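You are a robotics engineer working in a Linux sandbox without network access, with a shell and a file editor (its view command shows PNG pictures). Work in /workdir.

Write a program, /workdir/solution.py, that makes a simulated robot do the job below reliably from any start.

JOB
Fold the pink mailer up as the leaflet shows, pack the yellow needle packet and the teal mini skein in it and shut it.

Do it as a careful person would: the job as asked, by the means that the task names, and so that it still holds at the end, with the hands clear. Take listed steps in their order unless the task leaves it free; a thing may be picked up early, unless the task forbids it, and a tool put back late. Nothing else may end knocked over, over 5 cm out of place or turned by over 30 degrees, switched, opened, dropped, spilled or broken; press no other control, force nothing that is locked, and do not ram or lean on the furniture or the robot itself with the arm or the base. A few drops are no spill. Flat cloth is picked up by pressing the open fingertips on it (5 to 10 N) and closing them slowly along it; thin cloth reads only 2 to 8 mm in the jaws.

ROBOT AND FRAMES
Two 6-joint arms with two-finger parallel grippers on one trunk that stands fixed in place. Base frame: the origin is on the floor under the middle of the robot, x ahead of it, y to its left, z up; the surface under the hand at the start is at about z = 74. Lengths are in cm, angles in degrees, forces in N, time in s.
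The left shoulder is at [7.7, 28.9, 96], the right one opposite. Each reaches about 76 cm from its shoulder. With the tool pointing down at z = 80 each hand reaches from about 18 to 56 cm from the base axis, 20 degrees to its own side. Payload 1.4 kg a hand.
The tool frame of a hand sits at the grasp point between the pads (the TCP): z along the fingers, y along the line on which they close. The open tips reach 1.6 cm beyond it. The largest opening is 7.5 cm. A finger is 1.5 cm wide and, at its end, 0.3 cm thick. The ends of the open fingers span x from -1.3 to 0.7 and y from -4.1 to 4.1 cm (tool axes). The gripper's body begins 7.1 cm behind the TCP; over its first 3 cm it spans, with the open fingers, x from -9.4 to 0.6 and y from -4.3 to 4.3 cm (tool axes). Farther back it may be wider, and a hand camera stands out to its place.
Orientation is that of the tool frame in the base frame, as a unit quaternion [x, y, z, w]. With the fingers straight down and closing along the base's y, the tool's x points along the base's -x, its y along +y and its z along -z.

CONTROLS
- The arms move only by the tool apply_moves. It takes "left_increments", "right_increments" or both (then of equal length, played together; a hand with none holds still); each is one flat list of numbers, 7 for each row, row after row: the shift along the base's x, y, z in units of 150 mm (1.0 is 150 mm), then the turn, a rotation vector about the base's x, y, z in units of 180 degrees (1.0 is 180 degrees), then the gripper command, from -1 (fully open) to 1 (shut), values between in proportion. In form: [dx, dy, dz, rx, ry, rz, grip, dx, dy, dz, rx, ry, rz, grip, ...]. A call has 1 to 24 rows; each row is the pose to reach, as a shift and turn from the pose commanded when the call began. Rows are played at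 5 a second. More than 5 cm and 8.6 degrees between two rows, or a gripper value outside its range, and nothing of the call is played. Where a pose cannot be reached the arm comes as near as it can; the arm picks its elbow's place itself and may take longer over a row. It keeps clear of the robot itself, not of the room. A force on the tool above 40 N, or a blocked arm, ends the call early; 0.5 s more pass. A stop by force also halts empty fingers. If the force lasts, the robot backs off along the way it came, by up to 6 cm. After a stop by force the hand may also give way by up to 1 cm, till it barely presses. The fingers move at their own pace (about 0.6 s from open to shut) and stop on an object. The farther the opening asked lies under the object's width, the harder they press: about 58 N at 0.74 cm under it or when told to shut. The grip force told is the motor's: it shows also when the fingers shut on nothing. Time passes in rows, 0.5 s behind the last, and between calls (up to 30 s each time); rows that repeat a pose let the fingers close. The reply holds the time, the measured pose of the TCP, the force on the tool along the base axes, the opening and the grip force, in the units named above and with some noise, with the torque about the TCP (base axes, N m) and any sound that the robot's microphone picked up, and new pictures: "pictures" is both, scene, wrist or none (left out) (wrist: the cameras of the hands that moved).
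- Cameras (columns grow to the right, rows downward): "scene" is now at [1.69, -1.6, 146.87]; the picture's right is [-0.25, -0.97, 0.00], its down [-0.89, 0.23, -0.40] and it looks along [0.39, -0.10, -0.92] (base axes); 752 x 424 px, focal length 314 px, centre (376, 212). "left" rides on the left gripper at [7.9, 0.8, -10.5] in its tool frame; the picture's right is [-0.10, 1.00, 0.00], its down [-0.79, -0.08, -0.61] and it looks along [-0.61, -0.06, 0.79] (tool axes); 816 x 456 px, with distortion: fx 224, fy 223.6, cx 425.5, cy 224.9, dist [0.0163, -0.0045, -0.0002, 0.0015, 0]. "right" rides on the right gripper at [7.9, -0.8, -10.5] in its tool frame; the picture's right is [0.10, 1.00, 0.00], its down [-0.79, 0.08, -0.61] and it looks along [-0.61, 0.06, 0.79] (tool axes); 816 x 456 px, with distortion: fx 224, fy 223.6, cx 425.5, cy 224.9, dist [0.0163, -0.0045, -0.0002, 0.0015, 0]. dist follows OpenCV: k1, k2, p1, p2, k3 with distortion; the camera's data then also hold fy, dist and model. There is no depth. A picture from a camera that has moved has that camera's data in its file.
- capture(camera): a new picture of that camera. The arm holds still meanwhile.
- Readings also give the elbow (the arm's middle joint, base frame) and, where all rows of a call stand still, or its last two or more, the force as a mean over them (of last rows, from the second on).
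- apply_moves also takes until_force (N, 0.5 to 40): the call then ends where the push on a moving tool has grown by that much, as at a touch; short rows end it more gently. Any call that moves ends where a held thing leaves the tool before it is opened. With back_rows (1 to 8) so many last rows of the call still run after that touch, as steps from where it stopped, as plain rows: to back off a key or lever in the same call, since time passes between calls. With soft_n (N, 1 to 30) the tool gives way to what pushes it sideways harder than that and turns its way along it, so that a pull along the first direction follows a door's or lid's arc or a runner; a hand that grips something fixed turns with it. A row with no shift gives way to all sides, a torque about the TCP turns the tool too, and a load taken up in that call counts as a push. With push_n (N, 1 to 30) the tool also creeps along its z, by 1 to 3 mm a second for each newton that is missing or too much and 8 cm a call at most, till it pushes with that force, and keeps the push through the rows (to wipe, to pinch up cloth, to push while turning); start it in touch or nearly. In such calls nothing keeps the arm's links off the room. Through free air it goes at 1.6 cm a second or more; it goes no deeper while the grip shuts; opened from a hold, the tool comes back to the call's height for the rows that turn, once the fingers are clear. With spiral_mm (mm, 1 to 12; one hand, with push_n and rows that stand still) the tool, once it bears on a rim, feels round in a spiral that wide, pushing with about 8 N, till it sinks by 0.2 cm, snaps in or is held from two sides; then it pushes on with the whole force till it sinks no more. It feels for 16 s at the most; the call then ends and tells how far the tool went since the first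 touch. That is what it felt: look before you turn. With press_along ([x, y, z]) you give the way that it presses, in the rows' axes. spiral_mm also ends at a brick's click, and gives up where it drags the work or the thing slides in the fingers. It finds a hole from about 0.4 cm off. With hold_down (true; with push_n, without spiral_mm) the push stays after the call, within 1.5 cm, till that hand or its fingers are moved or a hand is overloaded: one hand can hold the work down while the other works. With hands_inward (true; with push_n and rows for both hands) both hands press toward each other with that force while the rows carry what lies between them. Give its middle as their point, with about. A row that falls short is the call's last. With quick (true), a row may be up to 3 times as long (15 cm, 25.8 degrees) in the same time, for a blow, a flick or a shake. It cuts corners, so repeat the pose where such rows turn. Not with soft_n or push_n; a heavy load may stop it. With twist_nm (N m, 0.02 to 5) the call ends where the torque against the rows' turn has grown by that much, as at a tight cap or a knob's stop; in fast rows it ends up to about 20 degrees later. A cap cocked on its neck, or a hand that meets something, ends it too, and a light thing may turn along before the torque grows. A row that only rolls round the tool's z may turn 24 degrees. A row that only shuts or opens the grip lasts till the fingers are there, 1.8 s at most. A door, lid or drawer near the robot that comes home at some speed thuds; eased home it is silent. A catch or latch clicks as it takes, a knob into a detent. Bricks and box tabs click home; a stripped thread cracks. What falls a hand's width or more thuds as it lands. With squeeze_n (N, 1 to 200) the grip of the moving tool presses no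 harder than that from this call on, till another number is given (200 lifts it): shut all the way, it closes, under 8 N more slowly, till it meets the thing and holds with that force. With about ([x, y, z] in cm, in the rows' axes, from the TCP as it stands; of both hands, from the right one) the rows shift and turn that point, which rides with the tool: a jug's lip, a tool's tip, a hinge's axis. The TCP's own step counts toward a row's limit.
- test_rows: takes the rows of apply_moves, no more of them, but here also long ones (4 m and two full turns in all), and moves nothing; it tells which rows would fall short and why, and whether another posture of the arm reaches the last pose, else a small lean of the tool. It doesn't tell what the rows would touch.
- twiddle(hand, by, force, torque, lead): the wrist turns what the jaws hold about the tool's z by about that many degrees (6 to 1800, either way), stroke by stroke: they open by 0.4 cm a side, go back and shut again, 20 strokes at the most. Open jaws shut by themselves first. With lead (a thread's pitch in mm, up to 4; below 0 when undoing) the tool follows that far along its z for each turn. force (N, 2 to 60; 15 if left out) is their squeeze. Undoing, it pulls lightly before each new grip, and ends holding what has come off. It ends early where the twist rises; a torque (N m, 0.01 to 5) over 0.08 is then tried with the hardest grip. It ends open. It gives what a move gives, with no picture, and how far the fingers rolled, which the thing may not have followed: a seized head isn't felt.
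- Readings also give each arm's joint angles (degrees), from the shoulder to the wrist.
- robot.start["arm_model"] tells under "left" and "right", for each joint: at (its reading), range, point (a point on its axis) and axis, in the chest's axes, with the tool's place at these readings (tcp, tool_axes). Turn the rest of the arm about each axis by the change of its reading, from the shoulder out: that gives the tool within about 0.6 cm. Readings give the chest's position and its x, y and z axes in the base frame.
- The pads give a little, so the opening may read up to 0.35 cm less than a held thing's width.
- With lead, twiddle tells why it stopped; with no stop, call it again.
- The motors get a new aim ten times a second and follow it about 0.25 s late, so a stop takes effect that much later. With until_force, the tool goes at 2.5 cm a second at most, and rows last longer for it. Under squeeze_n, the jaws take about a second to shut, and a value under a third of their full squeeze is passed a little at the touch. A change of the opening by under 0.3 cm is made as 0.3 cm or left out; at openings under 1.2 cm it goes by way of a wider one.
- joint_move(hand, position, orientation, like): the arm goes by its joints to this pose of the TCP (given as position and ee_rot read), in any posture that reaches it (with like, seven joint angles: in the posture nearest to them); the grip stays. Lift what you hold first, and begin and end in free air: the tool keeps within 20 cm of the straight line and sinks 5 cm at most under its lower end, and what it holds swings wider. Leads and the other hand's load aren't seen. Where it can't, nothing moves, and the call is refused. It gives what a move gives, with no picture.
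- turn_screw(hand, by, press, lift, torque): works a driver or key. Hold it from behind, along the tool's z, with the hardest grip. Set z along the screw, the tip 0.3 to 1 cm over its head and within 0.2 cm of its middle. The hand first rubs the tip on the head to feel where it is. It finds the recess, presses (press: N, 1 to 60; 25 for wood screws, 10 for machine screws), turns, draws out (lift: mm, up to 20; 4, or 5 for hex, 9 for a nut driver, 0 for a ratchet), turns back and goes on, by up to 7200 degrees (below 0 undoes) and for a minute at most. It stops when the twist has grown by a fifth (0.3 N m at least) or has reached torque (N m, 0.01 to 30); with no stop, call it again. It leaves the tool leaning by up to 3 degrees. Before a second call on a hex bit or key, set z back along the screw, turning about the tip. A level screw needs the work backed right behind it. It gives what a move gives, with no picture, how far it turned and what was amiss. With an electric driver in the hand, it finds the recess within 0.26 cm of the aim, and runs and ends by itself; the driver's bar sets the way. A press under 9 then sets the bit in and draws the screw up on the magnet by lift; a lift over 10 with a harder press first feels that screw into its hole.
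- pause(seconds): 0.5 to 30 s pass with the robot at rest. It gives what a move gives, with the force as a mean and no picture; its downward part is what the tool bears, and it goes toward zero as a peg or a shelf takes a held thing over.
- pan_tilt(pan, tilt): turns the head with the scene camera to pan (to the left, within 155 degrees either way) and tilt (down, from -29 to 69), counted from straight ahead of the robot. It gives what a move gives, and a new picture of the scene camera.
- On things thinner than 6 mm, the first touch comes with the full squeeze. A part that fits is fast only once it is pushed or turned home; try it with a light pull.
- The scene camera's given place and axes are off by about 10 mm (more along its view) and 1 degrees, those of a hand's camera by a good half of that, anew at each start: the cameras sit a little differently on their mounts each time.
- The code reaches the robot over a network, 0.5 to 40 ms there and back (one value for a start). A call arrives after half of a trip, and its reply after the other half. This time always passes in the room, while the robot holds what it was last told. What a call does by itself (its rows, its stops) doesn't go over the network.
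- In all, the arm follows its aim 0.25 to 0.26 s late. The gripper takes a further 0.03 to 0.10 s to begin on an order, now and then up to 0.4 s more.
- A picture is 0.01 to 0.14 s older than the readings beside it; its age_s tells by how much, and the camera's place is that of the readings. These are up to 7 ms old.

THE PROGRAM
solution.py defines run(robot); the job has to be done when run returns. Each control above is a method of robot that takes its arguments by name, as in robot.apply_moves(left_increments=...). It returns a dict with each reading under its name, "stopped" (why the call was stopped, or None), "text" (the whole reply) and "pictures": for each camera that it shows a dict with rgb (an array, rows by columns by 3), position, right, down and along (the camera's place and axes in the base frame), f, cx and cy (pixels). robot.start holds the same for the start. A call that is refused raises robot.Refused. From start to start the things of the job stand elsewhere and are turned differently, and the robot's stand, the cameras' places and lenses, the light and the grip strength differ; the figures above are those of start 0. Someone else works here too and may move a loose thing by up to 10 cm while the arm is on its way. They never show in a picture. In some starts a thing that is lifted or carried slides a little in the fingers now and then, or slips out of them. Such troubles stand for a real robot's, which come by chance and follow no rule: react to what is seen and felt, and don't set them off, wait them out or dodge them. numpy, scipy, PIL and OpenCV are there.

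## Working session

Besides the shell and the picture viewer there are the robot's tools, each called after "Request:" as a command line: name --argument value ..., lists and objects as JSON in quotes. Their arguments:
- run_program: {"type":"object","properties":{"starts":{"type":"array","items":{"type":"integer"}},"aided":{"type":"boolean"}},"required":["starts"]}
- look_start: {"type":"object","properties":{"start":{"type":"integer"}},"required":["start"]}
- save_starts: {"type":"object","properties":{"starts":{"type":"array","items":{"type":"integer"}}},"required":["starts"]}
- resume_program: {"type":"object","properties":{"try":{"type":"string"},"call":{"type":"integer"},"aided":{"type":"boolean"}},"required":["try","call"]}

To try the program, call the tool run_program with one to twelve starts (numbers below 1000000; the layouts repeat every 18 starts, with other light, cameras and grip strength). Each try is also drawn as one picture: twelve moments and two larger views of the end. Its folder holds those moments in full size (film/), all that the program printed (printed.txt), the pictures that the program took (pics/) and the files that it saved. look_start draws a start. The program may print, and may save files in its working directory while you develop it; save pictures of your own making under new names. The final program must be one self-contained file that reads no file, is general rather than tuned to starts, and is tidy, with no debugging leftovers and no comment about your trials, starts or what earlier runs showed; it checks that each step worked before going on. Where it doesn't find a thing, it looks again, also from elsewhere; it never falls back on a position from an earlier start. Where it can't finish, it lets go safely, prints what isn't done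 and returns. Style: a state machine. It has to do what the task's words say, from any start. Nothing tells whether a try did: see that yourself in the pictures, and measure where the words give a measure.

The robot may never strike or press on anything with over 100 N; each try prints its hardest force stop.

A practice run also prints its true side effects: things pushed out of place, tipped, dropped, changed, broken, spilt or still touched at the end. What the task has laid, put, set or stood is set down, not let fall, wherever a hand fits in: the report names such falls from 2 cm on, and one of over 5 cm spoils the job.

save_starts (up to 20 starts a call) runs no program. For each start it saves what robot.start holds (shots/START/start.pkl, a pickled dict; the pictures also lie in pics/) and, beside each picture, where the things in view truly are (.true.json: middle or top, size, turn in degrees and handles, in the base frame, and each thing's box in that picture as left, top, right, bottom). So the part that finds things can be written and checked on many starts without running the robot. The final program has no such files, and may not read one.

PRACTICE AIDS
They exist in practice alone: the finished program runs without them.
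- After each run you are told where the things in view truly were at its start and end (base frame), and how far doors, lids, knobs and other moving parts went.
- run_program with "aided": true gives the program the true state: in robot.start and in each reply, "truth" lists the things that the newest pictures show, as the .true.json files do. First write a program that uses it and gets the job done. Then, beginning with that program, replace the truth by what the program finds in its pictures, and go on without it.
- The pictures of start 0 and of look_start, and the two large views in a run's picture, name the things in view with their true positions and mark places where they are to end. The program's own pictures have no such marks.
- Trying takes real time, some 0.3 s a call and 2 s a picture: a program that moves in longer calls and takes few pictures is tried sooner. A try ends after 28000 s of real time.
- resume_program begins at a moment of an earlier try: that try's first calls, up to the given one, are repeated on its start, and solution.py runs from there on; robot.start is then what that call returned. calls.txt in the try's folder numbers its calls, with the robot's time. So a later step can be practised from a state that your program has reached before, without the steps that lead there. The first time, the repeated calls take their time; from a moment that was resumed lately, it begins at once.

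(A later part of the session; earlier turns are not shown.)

```bash
cd /workdir && cat lib3.py dev3.py
```

```text
from lib2 import *

# ---------------------------------------------------------------- moving

TIP = np.array([0.1, 0., 1.6])
HAND_CORNERS = np.array([[x, y, z] for x, z in ((.6, -6.3), (-9.4, -6.3), (-9.4, -9.5), (10.4, -10.4), (10.4, -13.3))
                         for y in ((-1.5, 1.5) if x > 1 else (-4.3, 4.3))])
FRICTION = np.array([.06, .3, .3, .65, .55, .8])
STIFFNESS = np.array([240., 380., 380., 15., 15., 13.])


class Trouble(Exception):
    """A step of the job cannot be done as planned."""


def attitude(yaw=0., inward=0., ahead=0.):
    """The right hand's orientation in the mailer frame: turned about itself (0: camera to the front,
    90: camera outward), then with the tips leaning inward, then with the tips leaning toward the lid."""
    return turn(0, ahead) @ turn(1, inward) @ turn(2, 90 + yaw) @ DOWN


def fingertip(finger, width):
    """The end of the right hand's inner (1) or outer (-1) finger, in the tool frame."""
    return TIP + [0, finger * (width / 2 + .15), 0]


def clears_stand(side, q, margin=0.):
    """Whether the hand keeps off the robot's own stand at these joint readings."""
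    p, R = forward(side, q)
    x, _, z = (p + HAND_CORNERS @ R.T).T
    return np.all((x > 17 + margin) | (z > 89.5 + 6 * margin))


class Pose:
    """A true pose of the TCP in the base frame, the opening, and the force that a point of the hand shall exert."""

    def __init__(self, p, R, width=None, force=None, tip=TIP):
        self.p, self.R, self.width, self.tip = np.array(p, float), R, width, tip
        self.force = np.zeros(3) if force is None else np.array(force, float)

    def toward(self, other, part):
        return Pose(self.p + part * (other.p - self.p), spin(part * between(self.R, other.R)) @ self.R,
                    self.width + part * (other.width - self.width), self.force + part * (other.force - self.force),
                    self.tip + part * (other.tip - self.tip))

    def moved(self, shift=(0, 0, 0), width=None, force=None):
        return Pose(self.p + shift, self.R, width, force, self.tip)


class Arm:
    """What one arm was last told, and how its joints' friction is being made up for."""

    def __init__(self, side, reading):
        self.sent = read_pose(reading, side)
        self.joints = inverse(side, *self.sent)
        self.lead, self.in_step = np.zeros(6), True
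        self.aim = Pose(*self.sent, reading[side + '_grip_width'])


class Rig:
    """The robot, driven in true poses: readings and commands pass through the belief's calibration."""

    def __init__(self, robot):
        self.robot, self.reading, self.belief = robot, robot.start, Belief()
        self.arms, self.gains, self.swaying = {side: Arm(side, robot.start) for side in SIGN}, {}, False

    def call(self, control, **arguments):
        try:
            reply = getattr(self.robot, control)(**arguments)
        except self.robot.Refused as refusal:
            raise Trouble(str(refusal)) from refusal
        if 'left_position' in reply:
            self.reading = reply
        self.swaying = control in ('apply_moves', 'joint_move')
        return reply

    def view(self, camera):
        if self.swaying:
            self.wait(1.5)
        picture = self.call('capture', camera=camera)['pictures'][camera]
        if camera not in self.gains:
            self.gains[camera] = white_balance(picture['rgb'])
        return View(camera, picture, self.reading, self.gains[camera])

    def wait(self, seconds):
        self.call('pause', seconds=seconds)

    def joints_read(self, side):
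        q = inverse(side, *read_pose(self.reading, side))
        return np.delete(self.reading[side + '_joint angles'], 2) if q is None else q

    def joints_for(self, side, pose):
        q = inverse(side, pose.p - self.belief.x[Belief.SHIFT[side]], pose.R)
        return None if q is None else q - self.belief.x[Belief.OFFSETS[side]]

    def pose_at(self, side, q):
        p, R = forward(side, q + self.belief.x[Belief.OFFSETS[side]])
        return Pose(p + self.belief.x[Belief.SHIFT[side]], R)

    def pose(self, side):
        return self.pose_at(side, self.joints_read(side))

    def on(self, side, point, R, width=None, force=(0, 0, 0), tip=TIP):
        """The pose that puts a hand's tip on a point of the mailer frame; for the left hand all is mirrored."""
        origin, frame = self.belief.frame()
        frame, mirror = frame * [-SIGN[side], 1, 1], np.array([1, -SIGN[side], 1])
        return Pose(origin + frame @ (point - R @ tip), frame @ R * mirror, width, frame @ force, tip * mirror)

    def joints_near(self, side, pose):
        """Joint angles for the pose, leant about its tip as little as it takes to stay in reach and off the stand."""
        axes = unit(np.cross(pose.p - [6, 30 * SIGN[side], 0], [0, 0, 1])), np.array([0, 1., 0])
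        for lean, axis in itertools.product(np.arange(0, 16, .5), axes):
            R = spin(lean * axis) @ pose.R
            q = self.joints_for(side, Pose(pose.p + (pose.R - R) @ pose.tip, R))
            if q is not None and q[2] > 32 and clears_stand(side, q):
                return q
        raise Trouble(f'the {side} arm cannot reach {np.round(pose.p)}')

    def increments(self, side, rows):
        p, R = self.arms[side].sent
        rows = [(*(row.p - p) / 15, *between(R, row.R) / 180, np.clip(1 - row.width / 3.75, -1, 1)) for row in rows]
        return {side + '_increments': np.ravel(rows).tolist()}

    def command(self, side, pose):
        """The pose to send so that the arm gets to this true pose in spite of friction, and exerts its force."""
        arm, q = self.arms[side], self.joints_near(side, pose)
        if pose.force[2] > -8:
            arm.lead = np.clip(arm.lead + 8 * (q - arm.joints), -FRICTION, FRICTION)
        arm.joints, arm.aim = q, pose
        p, R, points, axes = chain(side, q)
        torque = np.cross(axes, p + R @ pose.tip - points) @ pose.force / 100
        q = q + arm.lead + np.degrees(torque / STIFFNESS)
        return forward(side, np.clip(q, JOINT_LOW + .5, JOINT_HIGH - .5))

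    def move(self, step=3., squeeze=None, carrying=False, **paths):
        """Plays the hands' lists of poses together, at so many cm a row."""
        paths = {side: path if isinstance(path, list) else [path] for side, path in paths.items()}
        rows = []
        for k in range(max(map(len, paths.values()))):
            legs, count = {}, 1
            for side, path in paths.items():
                start, goal = self.arms[side].aim, path[min(k, len(path) - 1)]
                goal = Pose(goal.p, goal.R, start.width if goal.width is None else goal.width, goal.force, goal.tip)
                legs[side] = start, goal
                count = max(count, np.linalg.norm(goal.p - start.p) / step, abs(goal.width - start.width) / (2 * step),
                            np.linalg.norm(goal.force - start.force) / min(3., 6. * step),
                            np.linalg.norm(between(start.R, goal.R)) / min(7., 6. * step),
                            abs(self.joints_near(side, goal) - self.arms[side].joints)[2] / (3.3 * step))
            count = int(np.ceil(count - 1e-6))
            for j in range(1, count + 1):
                poses = {side: start.toward(goal, j / count) for side, (start, goal) in legs.items()}
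                rows.append({side: Pose(*self.command(side, pose), pose.width) for side, pose in poses.items()})
        self.play(rows, squeeze, carrying)

    def short_rows(self, rows, gently):
        """The rows, with more between them where a step would be too long."""
        last, short = {side: Pose(*self.arms[side].sent, row.width) for side, row in rows[0].items()}, []
        for row in rows:
            shift, angle = (.25, 1.2) if gently and not short else (4.8, 8.4)
            count = int(max(max(np.linalg.norm(row[s].p - last[s].p) / shift,
                                np.linalg.norm(between(last[s].R, row[s].R)) / angle) for s in row)) + 1
            short += [{s: last[s].toward(row[s], j / count) for s in row} for j in range(1, count + 1)]
            last = row
        return short

    def play(self, rows, squeeze, carrying):
        """Sends the rows. Card that slides out from between the fingers ends a call, but not the move."""
        stops, stopped = 0, None
        while rows:
            rows, arguments = self.short_rows(rows, bool(stopped)), {'squeeze_n': squeeze} if squeeze else {}
            batch, rows = rows[:24], rows[24:]
            for side in batch[0]:
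                arguments.update(self.increments(side, [row[side] for row in batch]))
            reply = self.call('apply_moves', **arguments)
            stopped = reply['stopped'] or ''.join(re.findall('.*out of reach.*', reply['text']))
            for side, row in batch[-1].items():
                self.arms[side].sent = row.p, row.R
            if stopped:
                for arm in self.arms.values():
                    arm.in_step = False
                stops, slid, number = stops + 1, 'left the tool' in stopped, re.search(r'row (\d+)', stopped)
                if carrying or not slid or stops > 8:
                    for side in SIGN:
                        self.forget_command(side)
                    raise Trouble(stopped)
                holding = {side: Pose(*arm.sent, arm.aim.width) for side, arm in self.arms.items()}
                rows = [{**holding, **row} for row in batch[int(number[1]) - 1 if number else 0:] + rows]
                for side, arm in self.arms.items():
                    arm.sent = read_pose(self.reading, side)

    def forget_command(self, side):
        """Takes up the arm where it stands, after a move that ended early."""
        arm, width = self.arms[side], self.arms[side].aim.width
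        arm.sent, arm.joints, arm.aim = read_pose(self.reading, side), self.joints_read(side), self.pose(side)
        arm.lead, arm.aim.width = np.zeros(6), width

    def get_in_step(self, side):
        """After a stop the robot's own command is not known exactly: tells it anew, in free air."""
        arm = self.arms[side]
        if not arm.in_step:
            p, R = arm.sent
            self.call('joint_move', hand=side, position=p.tolist(), orientation=Rot.from_matrix(R).as_quat().tolist(),
                      like=list(self.reading[side + '_joint angles']))
            arm.in_step = True

    def miss(self, side):
        now, aim = self.pose(side), self.arms[side].aim
        return now.p + now.R @ TIP - aim.p - aim.R @ TIP
from job import *
import pickle, time, sys, copy, traceback
np.set_printoptions(precision=1,suppress=True,linewidth=200)
def short(n): return n.replace('pink mailer ','').replace(' wall','').replace('lid wing','wing').replace('tuck ','')
AB={n:(''.join(w[0] for w in n.split()).upper() if ' ' in n else n) for n in PANELS}
CFG=dict(fix=True,load=None,until=None,tries=9,split=None,live=None)
class Done(Exception): pass
class DevJob(Job):
    def __init__(s,robot):
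        super().__init__(robot); s.n=0; s.truth={}; s.log=[]; s.shots=[]; s.looks=[]; s.state=None; s.note(robot.start); s.out=open('log.txt','w'); s.rows=[]
    def note(s,r):
        for t in r.get('truth') or []: s.truth[short(t['name'])]=dict(t,n=s.n)
    def tang(s): return np.array([s.truth.get(n,{}).get('now',0.) for n in PANELS])
    def fresh(s): return np.array([s.truth.get(n,{}).get('n',-9)>=s.n-2 for n in PANELS])
    def tpose(s): m=s.truth.get('pink mailer'); return np.array([*m['centre'][:2],m['yaw']]) if m else np.zeros(3)
    def say(s,*a): print(*a,file=s.out,flush=True)
    def command(s,side,pose):
        s.rows.append((side,pose.p,pose.R,pose.width)); return super().command(side,pose)
    def play(s,rows,squeeze,carrying):
        n=int(CFG['split']) if CFG['split'] and len(rows)>12 else len(rows)
        for k in range(0,len(rows),n): super().play(rows[k:k+n],squeeze,carrying)
    def call(s,control,**a):
        r=super().call(control,**a); s.n+=1; s.note(r); f=sys._getframe(1)
        if control=='test_rows': s.say(f' {s.n} test',r['text'][:90]); return r
        while f.f_code.co_name in('play','move','wait','view','call','attempt'): f=f.f_back
        tag=f'{f.f_code.co_name}:{f.f_lineno-f.f_code.co_firstlineno}'
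        if control=='capture':
            pic=r['pictures'][a['camera']]; s.shots.append(dict(n=s.n,tag=tag,camera=a['camera'],pic={k:v for k,v in pic.items() if k!='rgb'},key=int(np.asarray(pic['rgb'])[::7,::7].sum()),reading={k:v for k,v in s.reading.items() if k.startswith(('left','right'))},tpose=s.tpose(),tang=s.tang(),fresh=s.fresh(),x=s.belief.x.copy(),items={k:t for k,t in s.truth.items() if 'skein' in k or 'packet' in k})); return r
        o,F=s.belief.frame(); A=s.tang(); last=s.log[-1]['ang'] if s.log else 0*A; hs=[h for h in SIGN if h+'_increments' in a]; w=[]
        for h in hs:
            P=s.pose(h); aim=s.arms[h].aim; w.append(f"{h[0].upper()}{F.T@(P.p+P.R@aim.tip-o)} e{F.T@(P.p+P.R@aim.tip-aim.p-aim.R@aim.tip)} f{(F.T@r[h+'_force']).round().astype(int)} w{r[h+'_grip_width']:.1f}")
        m=s.truth.get('pink mailer',{}); moved=not s.log or abs(s.tpose()-s.log[-1]['pose']).max()>.25 or m.get('tilt')
        extra=[l[:70] for l in r['text'].split('\n') if l and 'allow a turn' not in l and not l.startswith(('stops so far','left_','right_','time_s','chest','head pan','scene'))]
        if tag.startswith(('press_tabs','bear:')):
            h=s.state[1]; extra.append('tab'+str(np.round(side_wall_point([A[PANEL[h+' '+k]] for k in('outer','top','inner')],6.34)[0][[0,2]]*100).astype(int)))
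        if tag.startswith('bend_wing'):
            h=s.state[1]; P=s.pose(h); t=P.p+P.R@(fingertip(1,r[h+'_grip_width'])*[1,-SIGN[h],1]); tp=s.tpose(); t=turn(2,tp[2]).T@(t-[*tp[:2],TABLE]); Rr,sh=fold(A); k=PANEL['lid']; t=Rr[k].T@(t-sh[k])
            extra.append('r%.1f a%.0f s%.1f'%(np.hypot(abs(t[0])-8.2,t[2]),np.degrees(np.arctan2(t[2],abs(t[0])-8.2)),t[1]-12.21))
        for l in r['text'].split('\n'):
            if 'leant' in l or 'out of reach' in l: s.say('  !',s.n,tag,l)
        if not(control=='pause' and a['seconds']<1.6): s.say(re.sub(r' +',' ',f" {s.n} {tag} {' '.join(w)} {(str(s.tpose())+(' t%d'%m['tilt'] if m.get('tilt') else '')) if moved else ''} "+' '.join(f'{AB[n]}={A[i]:.0f}' for n,i in PANEL.items() if abs(A[i]-last[i])>=1)+' '+' | '.join(extra)).replace('[ ','['))
        s.log.append(dict(n=s.n,tag=tag,state=s.state,pose=s.tpose(),ang=A,frame=(o,F),rows=s.rows,hands={h:(s.pose(h).p,s.pose(h).R,s.reading[h+'_grip_width']) for h in SIGN})); s.rows=[]
        return r
    def compare(s,kind):
        B=s.belief; e=B.x[B.POSE][[0,1,5]]-s.tpose(); e[2]=wrap(e[2]); A=s.tang(); d=(B.x[B.ANGLES]-A)*s.fresh()
        if not s.truth: s.say(' ',kind,B.x[B.POSE][[0,1,5]],' '.join(f'{AB[n]}={B.angle(n):.0f}' for n in PANELS if abs(B.angle(n))>1),s.items); return
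        lim=np.array([25 if 'ear' in n or 'top' in n or 'inner' in n else 5 for n in PANELS]); bad=np.hypot(*e[:2])>1.5 or abs(e[2])>4 or np.any(abs(d)>lim)
        it=''
        for n,p in s.items.items():
            t=[t for k,t in s.truth.items() if n in k]
            if t and kind=='review':
                ei=p[:3]-[*t[0]['centre'][:2],t[0]['yaw']]; ei[2]=wrap(2*ei[2])/2
                if abs(ei/[2,2,20]).max()>1 or n in s.astray: it+=f' {n}{ei} p{p[3]:.0f}/{t[0].get("tilt",0)}'
        s.say(re.sub(r' +',' ',f"  {'BAD ' if bad else ''}{kind} err{e} "+' '.join(f'{AB[n]}={B.angle(n):.0f}/{A[i]:.0f}' for n,i in PANEL.items() if abs(d[i])>=2.5 and B.spread(n)>.1)+it))
        if bad and CFG['fix']:
            if np.hypot(*e[:2])>1.5 or abs(e[2])>4: B.place(*s.tpose(),.5,1)
            for n,i in PANEL.items():
                if abs(d[i])>lim[i]: B.expect(n,A[i],2)
    def record(s,kind,f):
        d=dict(kind=kind,state=s.state,x=s.belief.x.copy(),cov=s.belief.cov.copy(),outcomes=s.outcomes,first=len(s.shots),locked=set(s.locked),items=dict(s.items)); s.looks.append(d); t=time.process_time()
        try: f()
        finally: d.update(last=len(s.shots),after=s.belief.x.copy(),cpu=time.process_time()-t,gains=s.gains)
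        s.compare(kind)
    def review(s): s.record('review',super().review)
    def glance(s,side):
        s.record('glance',lambda:Job.glance(s,side))
        if CFG['live']: s.call('capture',camera='scene')
    def move(s,*a,**k):
        f=sys._getframe(1)
        if s.shots and s.shots[-1]['n']==s.n and s.shots[-1]['tag'].startswith('follows'): s.compare('mid'); s.say('  misfit %.3f'%s.belief.misfit(s.last_left))
        super().move(*a,**k)
    def view(s,camera):
        v=super().view(camera)
        if camera=='left': s.last_left=v
        return v
    def calibrate(s): s.record('calibrate',super().calibrate); s.say('  offsets',s.belief.x[:12],'flat',s.flat_x,'near',s.near_edge)
    def step(s,state):
        s.state=state; s.tries[state]-=1; s.save(); s.tries[state]+=1
        if state[0]==CFG['until'] or s.tries[state]>int(CFG['tries']) and state[0] not in('align','search'): raise Done
        s.say(f'== {s.n}',*state,s.tpose(),' '.join(f'{AB[n]}={a:.0f}' for n,a in zip(PANELS,s.tang()) if abs(a)>=1 and not(abs(a-90)<5 and n.split()[0] in s.locked and 'wing' not in n)),f"t={s.reading['time_s']:.0f}")
        super().step(state)
    def save(s):
        d={k:v for k,v in s.__dict__.items() if k not in('robot','reading','out','log','shots','looks','rows','belief','arms','last_left')}
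        pickle.dump((d,s.belief.x,s.belief.cov,{h:(a.sent,a.joints,a.lead,(a.aim.p,a.aim.R,a.aim.width,a.aim.force)) for h,a in s.arms.items()}),open(f'ck{s.n}.pkl','wb'))
    def load(s,path):
        d,s.belief.x,s.belief.cov,arms=pickle.load(open(path,'rb')); t=s.truth; s.__dict__.update(d); s.truth.update(t); s.tries=collections.Counter(s.tries); s.items={k:np.append(p,0)[:4] for k,p in s.items.items()}
        for h,t in arms.items(): a=s.arms[h]; a.sent,a.joints,a.lead=t[:3]; a.aim=Pose(*t[3])
def run(robot):
    global print
    g=DevJob(robot); import builtins
    def print(*a,**k):
        if 'file' in k: return builtins.print(*a,**k)
        builtins.print(*[str(x)[:100] for x in a],file=g.out,flush=True); builtins.print(*[str(x)[:90] for x in a])
    if CFG['load']: g.load(CFG['load'])
    try: g.run()
    except Done: pass
    except Exception: print('CRASH',traceback.format_exc()[-600:]); g.say(traceback.format_exc())
    g.say('== end',g.n,g.tpose(),' '.join(f'{AB[n]}={a:.0f}' for n,a in zip(PANELS,g.tang())),f"t={g.reading['time_s']:.0f} cpu={time.process_time():.0f}")
    pickle.dump(dict(log=g.log,shots=g.shots,looks=g.looks),open('data.pkl','wb'))
```

```bash
cd /workdir && sed -n 1,480p job.py
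```

```text
from lib3 import *

# ---------------------------------------------------------------- the job
# Points and attitudes are written for the right hand; Rig.on mirrors them for the left.

SQUARE = -90.
WALLS_X, TRAY_X = 44., 36.5
HINGE = np.array([0, 5.9, 6.455])
PALM = np.array([.4, 0, -7.])
MOST_TRIES = {'align': 9, 'park': 9, 'lift_edge': 7, 'shut': 3}


def cos_sin(degrees):
    return np.cos(np.radians(degrees)), np.sin(np.radians(degrees))


def item_pose(place, tilt, height, width):
    """The hand's pose at an item that lies at this place; tilt is its orientation relative to the item."""
    R = turn(2, place[2]) @ tilt
    height += max(0, width / 2 * abs(R[2, 1]) - .3)
    return Pose([place[0], place[1], TABLE + height] - R @ TIP, R, width)


def differ(first, second, distance, angle):
    """Whether two places of an item differ by more than this."""
    return np.hypot(*(first - second)[:2]) > distance or abs(wrap(2 * (first[2] - second[2]))) > 2 * angle


def side_wall_point(angles, distance):
    """u, v, z of a point on the inner side wall, this far from its crease, and the wall's direction there."""
    point, direction = np.array([9.33, 0, CARD / 2]), 0
    for angle, length in zip(angles, (6.3, .7, distance)):
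        direction += angle
        point = point + length * np.insert(cos_sin(direction), 1, 0)
    return point, direction


def plan_mask(polygons, margin):
    """What these polygons cover from above, with a margin in cm, on the grid PLAN_X, PLAN_Y."""
    mask = np.zeros(PLAN_X.shape, np.uint8)
    for polygon in polygons:
        cv2.fillPoly(mask, [np.round(2 * (polygon[:, 1::-1] - [PLAN_Y[0, 0], PLAN_X[0, 0]])).astype(np.int32)], 1)
    return cv2.dilate(mask, cv2.getStructuringElement(cv2.MORPH_ELLIPSE, (int(4 * margin) + 1,) * 2)) > 0


class Job(Rig):
    """State machine. Each state does one step; then the robot looks, and what it sees decides the next state."""

    def __init__(self, robot):
        super().__init__(robot)
        self.items, self.astray, self.locked, self.tries = {}, set(), set(), collections.Counter()
        self.outcomes, self.exits, self.clicks = [{}], {}, 0
        self.table, self.flat_x, self.near_edge, self.calibrated, self.lost = None, None, None, False, False

    def call(self, control, **arguments):
        reply = super().call(control, **arguments)
        self.clicks += reply['text'].count('click')
        return reply

    # ------------------------------------------------------------ state machine

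    def run(self):
        state = self.next_state()
        while state and self.tries[state] < MOST_TRIES.get(state[0], 5):
            self.tries[state] += 1
            self.step(state)
            state = self.next_state()
        if state:
            undone = ['folding the mailer'] * (len(self.locked) < 2 or state[0].startswith('bend'))
            undone += [f'packing the {name}' for name in ITEMS if not self.is_packed(name)] + ['shutting the lid']
            print('Gave up at the step', *state, '- not done:', ', '.join(undone))
        else:
            print('Done: the mailer is folded, packed and shut.')

    def step(self, state):
        self.outcomes = [{}]
        if not self.attempt(getattr(self, state[0]), *state[1:]):
            self.back_off()
        self.withdraw()
        if self.calibrated:
            self.attempt(self.review)

    @staticmethod
    def attempt(action, *arguments, **named):
        """Does something that may go wrong; tells whether it ran through."""
        try:
            action(*arguments, **named)
        except (Trouble, ValueError, cv2.error) as trouble:
            print(action.__name__, *arguments, 'was cut short:', trouble)
            return False
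        return True

    def next_state(self):
        angle = self.belief.angle
        if self.table is None:
            return 'explore',
        if not self.calibrated:
            return 'calibrate',
        if self.lost:
            return 'find_mailer',
        if self.tries['shut',] and angle('lid') > 64:
            return None if angle('lid') > 83 else ('press_lid',)
        for name in ITEMS:
            if name not in self.items:
                return 'search', name
            if not self.is_packed(name) and self.is_in_tray(name, self.items[name]):
                return 'lay_again', name
            if not self.is_packed(name) and self.is_in_the_way(name):
                return 'park', name
        if angle('back') < 20:
            return ('lift_back',) if self.stands_at(self.flat_x, 1.3, 3) else ('align',)
        if all(angle(panel) < 45 for panel in PANELS if 'ear' in panel):
            if angle('back') < 62 or angle('front') < 30 and not self.stands_at(WALLS_X, 3, 8):
                return 'set_back',
            if angle('front') < 62:
                return 'raise_front',
        if len(self.locked) < 2:
            if not self.stands_at(WALLS_X + 1, 4, 9):
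                return 'shift', WALLS_X
            sides = [side for side in ('right', 'left') if side not in self.locked]
            for side in sides:
                if min(angle(side + ' back ear'), angle(side + ' front ear')) < 60 and angle(side + ' outer') < 35:
                    return 'fold_ears', side
            if not self.tries['square_up',]:
                return 'square_up',
            flat = sum(angle(f'{sides[0]} {panel}') for panel in ('outer', 'top', 'inner')) < 7
            return 'lift_edge' if flat else 'roll_side', sides[0]
        if angle('lid') > 8:
            return 'reopen',
        if angle('flap') < 52:
            return 'bend_flap',
        for side in ('right', 'left'):
            if angle(side + ' wing') < 87:
                return 'bend_wing', side
        if not self.stands_at(TRAY_X, 2, 6):
            return 'shift', TRAY_X
        for name in ITEMS:
            if not self.is_packed(name):
                return 'pack', name
        return 'shut',

    def stands_at(self, x, within, within_yaw):
        pose = self.belief.x[Belief.POSE]
        return abs(pose[0] - x) < within and abs(pose[1]) < 1.5 * within and abs(wrap(pose[5] - SQUARE)) < within_yaw

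    def foresee(self, *outcomes):
        """Notes how the step may leave the panels; it may also leave them as they are."""
        self.outcomes = [*outcomes, {panel: self.belief.angle(panel) for panel in outcomes[0]}]

    # ------------------------------------------------------------ looking

    def lookout(self, side):
        """A pose beside the mailer from which the hand's camera sees all of it."""
        x, y = self.belief.frame()[0][:2]
        R = turn(2, SQUARE) @ attitude(10, 20, 10)
        R = R if side == 'right' else R * np.outer([1, -1, 1], [1, -1, 1])
        tip = [np.clip(x, 34, 47) - 5, np.clip(y, -10, 10) + 19 * SIGN[side], TABLE + 14]
        return Pose(tip - R @ TIP, R, 7.5)

    def move_aside(self, attempt=1):
        """Takes both arms out of the scene camera's way, to another place at each attempt."""
        x, y = ((36, 24), (28, 40), (20, 48))[attempt % 3]
        self.move(squeeze=200, **{side: Pose([x, y * s, 102], DOWN, 7.5) for side, s in SIGN.items()})

    def back_off(self):
        """Eases off, loosens the grip and draws back each hand that has no way out of its own."""
        for side, arm in self.arms.items():
            if side not in self.exits:
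                now = self.pose(side).moved(width=min(7.5, self.reading[side + '_grip_width'] + 1.5))
                self.attempt(self.move, step=1.5, squeeze=200, **{side: [now, now.moved([0, 0, 3] - 5 * now.R[:, 2])]})

    def withdraw(self):
        """Takes the working hand away from the mailer, then the one that holds it."""
        for side in sorted(SIGN, key=lambda side: side in self.exits):
            for path in self.exits.pop(side, []) + [self.lookout(side)]:
                self.attempt(self.move, step=1.5 if isinstance(path, list) else 3, squeeze=200, **{side: path})
        for side in SIGN:
            self.attempt(self.get_in_step, side)

    def review(self):
        """Finds out where the mailer and the items are and how the panels stand."""
        belief = self.belief
        views = [self.view(camera) for camera in ('scene', 'left', 'right')]
        belief.unsettle(1.5)
        belief.choose(views, self.outcomes)
        if belief.misfit(views[0]) > .12:
            belief.locate(views[0])
            belief.choose(views, self.outcomes)
        self.lost = belief.misfit(views[0]) > .25
        for name in () if self.tries['shut',] else ITEMS:
            self.look_for(name, views)

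    def look_for(self, name, views):
        """Notes where the item is, if that fits the views better than what was known. It may lean in the tray."""
        sights = [self.belief.sight(view) for view in views]
        to_beat = max(item_support(name, self.items[name], sights) + 6, 0) if name in self.items else 0
        for pitch in (0, 50) if name in self.astray else (0,):
            place = find_item(name, sights, pitch)
            if place is not None and (not pitch or place[3] > 15 and self.is_in_tray(name, place)):
                support = item_support(name, place, sights)
                if support > to_beat:
                    self.items[name], to_beat = place, support + 3

    def glance(self, camera):
        """Looks again just before a touch."""
        belief, view = self.belief, self.view(camera)
        start, before = None, belief.frame()[0]
        belief.loosen(.2, .5)
        if belief.misfit(view) > .06:
            self.wait(1.5)
            view = self.view(camera)
        if belief.misfit(view) > .06:
            belief.loosen(1, 2)
            start = belief.aim_cameras([view])
        x, cov, _ = belief.fit([view], (8, 5, 3, 3), start)
        if belief.misfit(view, x) > .12 or np.linalg.norm(belief.frame(x)[0] - before) > 2:
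            raise Trouble('the mailer is no longer where it was')
        belief.x, belief.cov = x, cov

    def find_mailer(self):
        """Looks all over the table for a mailer that is not where it was thought to be."""
        self.move_aside(self.tries['find_mailer',])
        self.belief.locate(self.view('scene'))

    def explore(self):
        """Finds the blank, and how much of the table is free."""
        self.move_aside()
        pan, tilt = ((0, 60), (0, 50), (20, 60), (-20, 60), (0, 68))[self.tries['explore',] - 1]
        self.call('pan_tilt', pan=pan, tilt=tilt)
        view = self.view('scene')
        self.belief = Belief()
        self.belief.locate(view)
        self.belief.fit_silhouette([view], {})
        self.belief.update([view], (12, 8, 5, 3, 3))
        if self.belief.misfit(view) > .12:
            raise Trouble('the blank is not in view')
        seen = view.plan(np.any(list(view.colours.values()), 0), *self.belief.camera(view)) > .5
        seen = cv2.morphologyEx(seen.astype('u1'), cv2.MORPH_CLOSE, np.ones((5, 5), 'u1'))
        seen = cv2.morphologyEx(seen, cv2.MORPH_OPEN, np.ones((9, 9), 'u1'))
        outline = max(cv2.findContours(seen, cv2.RETR_EXTERNAL, cv2.CHAIN_APPROX_SIMPLE)[0], key=cv2.contourArea)
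        self.table = cv2.fillPoly(np.zeros_like(seen), [cv2.convexHull(outline)], 1) > 0
        ahead, strip = PLAN_X[:, 0], abs(PLAN_Y[0]) < 13
        self.near_edge = ahead[self.table[:, strip].all(1).argmax()]
        far = np.append(ahead[(ahead > 56) & (seen[:, strip].mean(1) < .85)], 90)[0]
        self.flat_x = float(np.clip(max(min(far - 32, 32.5), self.near_edge + 5), 30.5, 34))

    def calibrate(self):
        """Looks at the flat blank from many sides to learn how far hands and cameras are from their readings."""
        x, y = self.belief.frame()[0][:2]
        middle = np.array([np.clip(x, 37, 42), np.clip(y, -6, 6), TABLE])
        for side, s in SIGN.items():
            views = []
            for u, v, z, yaw, inward, ahead in ((10, -3, 13, 20, 0, 0), (9, 1, 8, 80, 15, 0), (6, 3, 7, 40, 35, 10),
                                                (6, 0, 8, -10, 30, 0), (9, 0, 7, 0, -10, 20), (12, 3, 18, 90, 40, -5)):
                R = turn(2, SQUARE) @ attitude(yaw, inward, ahead) * np.outer([1, -s, 1], [1, -s, 1])
                self.move(**{side: Pose(middle + [v, s * u, z] - R @ TIP, R, 7.5)})
                views.append(self.view(side))
            self.move(**{side: self.lookout(side)})
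            if not self.belief.calibrate(views):
                self.belief, self.table = Belief(), None
                raise Trouble(f'the views of the {side} hand do not fit together')
        self.calibrated = True

    # ------------------------------------------------------------ the items

    def in_mailer_frame(self, name, place):
        """The item's middle, and the direction of its length toward the front."""
        (origin, frame), (middle, R) = self.belief.frame(), item_frame(name, place)
        length = R[:, 0] @ frame
        return (middle - origin) @ frame, length * (-1 if length[1] > 0 else 1)

    def is_in_tray(self, name, place):
        return len(self.locked) == 2 and np.all(abs(self.in_mailer_frame(name, place)[0][:2]) < (9, 6))

    def is_packed(self, name):
        """Whether the item was laid in the tray, or lies flat in it where the hand cannot take it again."""
        if self.tries['shut',] or name not in self.items:
            return self.tries['shut',] > 0
        across, _, up = self.in_mailer_frame(name, self.items[name])[1]
        settled = abs(up) < .25 and (abs(across) > .65 or self.tries['lay_again', name] >= 2)
        return self.is_in_tray(name, self.items[name]) and (name not in self.astray or settled)

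    def work_area(self):
        """Where the mailer and the hands will pass, on the grid PLAN_X, PLAN_Y."""
        if len(self.locked) == 2:
            return (abs(PLAN_Y) < 15) & (abs(PLAN_X - TRAY_X) < 12)
        area = (abs(PLAN_Y) < 28) | (abs(PLAN_Y) < 35) & (PLAN_X > 42)
        if self.belief.angle('back') < 20:
            now, trial = self.belief.x[Belief.POSE], self.belief.x.copy()
            for part in np.linspace(0, 1, 13):
                trial[Belief.POSE] = now + part * ([self.flat_x, 0, *now[2:5], SQUARE] - now)
                area |= plan_mask(self.belief.polygons(trial), 1.5)
        return area

    def is_in_the_way(self, name):
        if self.choose_grasp(name) is None:
            return True
        return np.any(self.work_area() & plan_mask(item_faces(name, self.items[name]), 0))

    def reaches(self, side, pose):
        """Whether the arm gets to this pose with room to spare and clear of the robot's stand."""
        q = self.joints_for(side, pose)
        return joint_margin(q) > 4 and q[2] > 28 and clears_stand(side, q, 1.6 * (pose.p[0] < 29))

    def meets_mailer(self, pose):
        """Whether a hand in this pose is too near to a raised panel."""
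        origin, frame = self.belief.frame()
        rim = rim_points(np.zeros(3), self.belief.x[Belief.ANGLES])[1]
        x, y, z = ((origin + rim[rim[:, 2] > 1] @ frame.T - pose.p) @ pose.R).T
        beside = (x > np.maximum(1.3 * z - 3.5, -10.5)) & (x < np.where(z < -9, 11.5, 1.5))
        return np.any(beside & (abs(y) < 6) & (z < 2.5))

    def choose_grasp(self, name, spot=None):
        """The hand, flip and tilt that suit best to carry the item to a spot, else to the tray; None if none does."""
        place, options = self.items[name], []
        side = 'left' if place[1] > 0 else 'right'
        ways = ((15, 0, 32, -15, 45, -28), (0, 10, -10, 20, -20)) if spot else ((32,), (0,))
        for flip, lean, sway in itertools.product((0, 180), *ways):
            tilt, in_line = turn(0, sway) @ turn(1, -lean) @ DOWN, place + [0, 0, flip, 0]
            low, high = item_pose(in_line, tilt, .8, 6.5), item_pose(in_line, tilt, 7, 6.5)
            goal = item_pose((*(spot or (TRAY_X - 1, 18 * SIGN[side])), 0), tilt, .8, 6.5)
            path = [high] + [low.toward(goal, part) for part in np.linspace(0, 1, 9)]
            if all(self.reaches(side, pose) for pose in path) and not any(map(self.meets_mailer, (low, high))):
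                options.append((abs(lean - 15) + 5 * abs(sway) + abs(wrap(in_line[2])) / 4, flip, tilt))
        return (side, *min(options, key=lambda option: option[0])[1:]) if options else None

    def take(self, name, grasp):
        """Grips the item where it lies and lifts it a little; tells where that was."""
        if grasp is None:
            raise Trouble(f'no hand gets at the {name}')
        side, flip, tilt = grasp
        place = self.items.pop(name)
        self.move(**{side: item_pose(place + [0, 0, flip, 0], tilt, 7, 6.5)})
        found = find_item(name, [self.belief.sight(self.view(side))])
        if found is not None:
            self.items[name] = found.copy()
        if found is None or differ(found, place, 3, 20):
            raise Trouble(f'the {name} is no longer where it was')
        found[2] = place[2] + flip + wrap(2 * (found[2] - place[2])) / 2
        self.move(step=1.5, **{side: [item_pose(found, tilt, height, 6.5) for height in (4, .8)]})
        self.move(step=1, squeeze=18, **{side: item_pose(found, tilt, .8, 0)})
        del self.items[name]
        self.check_grip(side, name)
        self.move(step=1.5, carrying=True, **{side: item_pose(found, tilt, 2.3, 0)})
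        return found

    def check_grip(self, side, name):
        if not 1.2 < self.reading[side + '_grip_width'] < 4.5:
            raise Trouble(f'the {name} is not in the jaws')

    def set_down(self, name, side, place, tilt):
        self.move(step=2, carrying=True, **{side: item_pose(place, tilt, 2.3, 0)})
        self.move(step=.7, carrying=True, **{side: item_pose(place, tilt, .8, 0)})
        self.move(step=1, squeeze=200, **{side: item_pose(place, tilt, .8, 6.5)})
        self.move(**{side: item_pose(place, tilt, 8, 6.5)})
        self.items[name] = np.array(place, float)

    def search(self, name):
        """Looks for an item that is not in view, with the arms out of the way and then from the hands."""
        self.move_aside(self.tries['search', name])
        self.look_for(name, [self.view(camera) for camera in ('scene', 'left', 'right')])
        if name in self.items:
            self.tries['search', name] = 0

    def park(self, name):
        """Sets the item down beside the work, where it is easy to take again."""
        s = 1 if self.items[name][1] > 0 else -1
        taken = ~self.table | self.work_area()
        for other in set(self.items) - {name}:
            taken |= plan_mask(item_faces(other, self.items[other]), 5)
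        crowded = cv2.blur(taken.astype('f4'), (13, 23))
        cost = np.hypot(2 * (PLAN_X - 37 - self.tries['park', name]), PLAN_Y - 38 * s) + 300 * crowded + 100 * (PLAN_X < 36)
        spot = PLAN_X.flat[cost.argmin()], PLAN_Y.flat[cost.argmin()]
        grasp = self.choose_grasp(name, spot)
        if self.items[name][0] < (21.5 if grasp else 26):
            self.draw_out(name, 'left' if s > 0 else 'right')
        elif grasp is None and len(self.locked) == 2:
            self.hold_tray('right' if s > 0 else 'left', TRAY_X, -7 * s)
        else:
            self.take(name, grasp)
            self.set_down(name, grasp[0], (*spot, 0, 0), grasp[2])

    def draw_out(self, name, side):
        """Hooks the fingertips over an item that lies too near the robot's stand, and drags it away from there."""
        x, y, yaw, _ = self.items.pop(name)
        behind = np.min(ITEMS[name][:2] / 2 / np.maximum(np.abs(cos_sin(yaw)), .01)) + 1.5
        R = turn(1, 46) @ turn(2, -85 * SIGN[side]) @ DOWN
        hook = Pose([max(x - behind, 17.2), y, TABLE + ITEMS[name][2] - .5] - R @ TIP, R, 0)
        way, pull = np.array([27 - x, 0, 0]), (2, 0, -3)
        self.move(**{side: [hook.moved((6, 0, 8), 0), hook.moved((0, 0, 2.5), 0)]})
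        self.move(step=.7, **{side: [hook, hook.moved(force=pull), hook.moved(way, force=pull)]})
        self.move(step=1.5, **{side: [hook.moved(way + [-1, 0, 3]), hook.moved(way + [2, 0, 8])]})

    def pack(self, name):
        """Carries the item over the side wall and lays it on the tray's floor; if that fails, brings it back."""
        self.foresee_brushing()
        grasp = self.choose_grasp(name)
        place = self.take(name, grasp)
        side, _, tilt = grasp
        u = self.free_lane(name, side)

        def at(u, v, z):
            return self.on(side, (u, v, z), attitude(0, 0, 32), 0)

        self.astray.add(name)
        try:
            self.glance('scene')
            self.move(step=2, carrying=True, **{side: [at(18, 1, 2.3), at(17, 0, 6.5), at(14.5, -3.5, 8.7),
                                                       at(u, -3.5, 8.7), at(u, -.6, 8.2), at(u, .4, 7)]})
            self.move(step=1, carrying=True, **{side: at(u, .4, 1.1)})
            if self.miss(side)[2] > .8:
                raise Trouble(f'the {name} does not get down to the floor')
        except Trouble:
            if self.reading[side + '_grip_width'] > 1.2:
                now = self.pose(side)
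                now = now.moved((0, 0, max(0, TABLE + 10 - now.p[2])), 0)
                self.move(step=2, carrying=True, **{side: [now, item_pose(place, tilt, 8.5, 0)]})
                self.set_down(name, side, place, tilt)
            raise
        self.leave_in_tray(name, side, u)

    def foresee_brushing(self):
        self.foresee({panel: self.belief.angle(panel) - 6 for panel in ('left wing', 'right wing', 'flap')})

    def free_lane(self, name, side):
        """How far to this hand's side of the tray's middle the item is to lie, beside the other one."""
        others = [other for other in self.items if other != name and self.is_in_tray(other, self.items[other])]
        return 2.5 * SIGN[side] * np.sign(self.in_mailer_frame(others[0], self.items[others[0]])[0][0]) if others else 2.5

    def leave_in_tray(self, name, side, u):
        opening = self.reading[side + '_grip_width'] + 1.4
        self.move(squeeze=200, **{side: self.arms[side].aim.moved(width=opening)})
        self.astray.discard(name)
        self.move(**{side: [self.on(side, point, attitude(0, 0, 32), opening)
                            for point in ((u, -1, 6), (u, -3.5, 10), (14, -3.5, 12))]})

    def lay_again(self, name):
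        """Takes an item that has slipped into the tray, and lays it on the floor; one that leans swings down flat."""
        self.foresee_brushing()
        middle, length = self.in_mailer_frame(name, self.items[name])
        side = 'right' if middle[0] > 0 else 'left'
        middle, length = (vector * [-SIGN[side], 1, 1] for vector in (middle, length))
        lane, reach, opening = self.free_lane(name, side), 2.5 * length[2], ITEMS[name][1] + 2
        u, v, z = np.clip(middle + reach * length, [0, -4.5, 1.1], [7.7 - opening / 2, 3, 7])
        yaw = np.clip(np.degrees(np.arctan2(length[0], -length[1])), -20, 20) * (reach < .5)

        def at(point, yaw=0., width=0., out=0):
            R = turn(2, yaw) @ attitude(0, np.interp(point[0], (2.5, 5), (0, -20)), 24 if reach > .5 else 32)
            return self.on(side, point - out * R[:, 2], R, width)

        self.move(**{side: [self.on(side, (way, -3.5, 10), attitude(0, 0, 32), opening) for way in (14, 2.5)]})
        self.move(step=1, **{side: [at((u, v, z), yaw, opening, 6 - z / 2), at((u, v, z), yaw, opening)]})
        if self.reading[side + '_force'][2] > 12:
            raise Trouble(f'the fingers do not get round the {name}')
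        self.move(squeeze=18, **{side: at((u, v, z), yaw)})
        del self.items[name]
        self.check_grip(side, name)
        v, z = min(v + .4, 0), max(z + 1.2, 4.5)
        self.move(step=.7, **{side: [at((u, v, z), yaw), at((lane, v, z)), at((lane, .4 - reach, 1.2))]})
        self.check_grip(side, name)
        self.leave_in_tray(name, side, lane)

    # ------------------------------------------------------------ holding and moving the mailer

    def align(self):
        """One stroke that drags the flat blank toward its working place, under two fingertips."""
        now = self.belief.x[Belief.POSE][[0, 1, 5]]
        way = np.array([self.flat_x, 0, SQUARE]) - now
        way *= min(1, 38 / max(abs(way[2]), 1))
        spots = np.array([(u, v, 0) for u in np.arange(-20, 21, 2.5) for v in np.arange(-10, 28, 2.5)])
        room = cv2.erode(PANEL_MASKS.any(0).astype('u1'), np.ones((31, 31), 'u1'))
        spots = spots[room[(10 * spots[:, 1] + 150).astype(int), (10 * spots[:, 0] + 250).astype(int)] > 0]
        tracks = np.array([spots @ turn(2, yaw).T + [x, y, TABLE + CARD] for x, y, yaw in
                           now + np.outer(np.linspace(0, 1, 7), way)])
        x, y = tracks[..., 0], tracks[..., 1]
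        strain = np.maximum(max(29, self.near_edge + 2) - x, x - 45).max(0).clip(0)
        apart = (y[:, :, None] - y[:, None, :]).min(0)
        worth = -abs(apart - 26) - 4 * (strain[:, None] + strain) - .3 * abs(y[3][:, None] + y[3])
        chosen = dict(zip(SIGN, np.unravel_index(worth.argmax(), worth.shape)))
```

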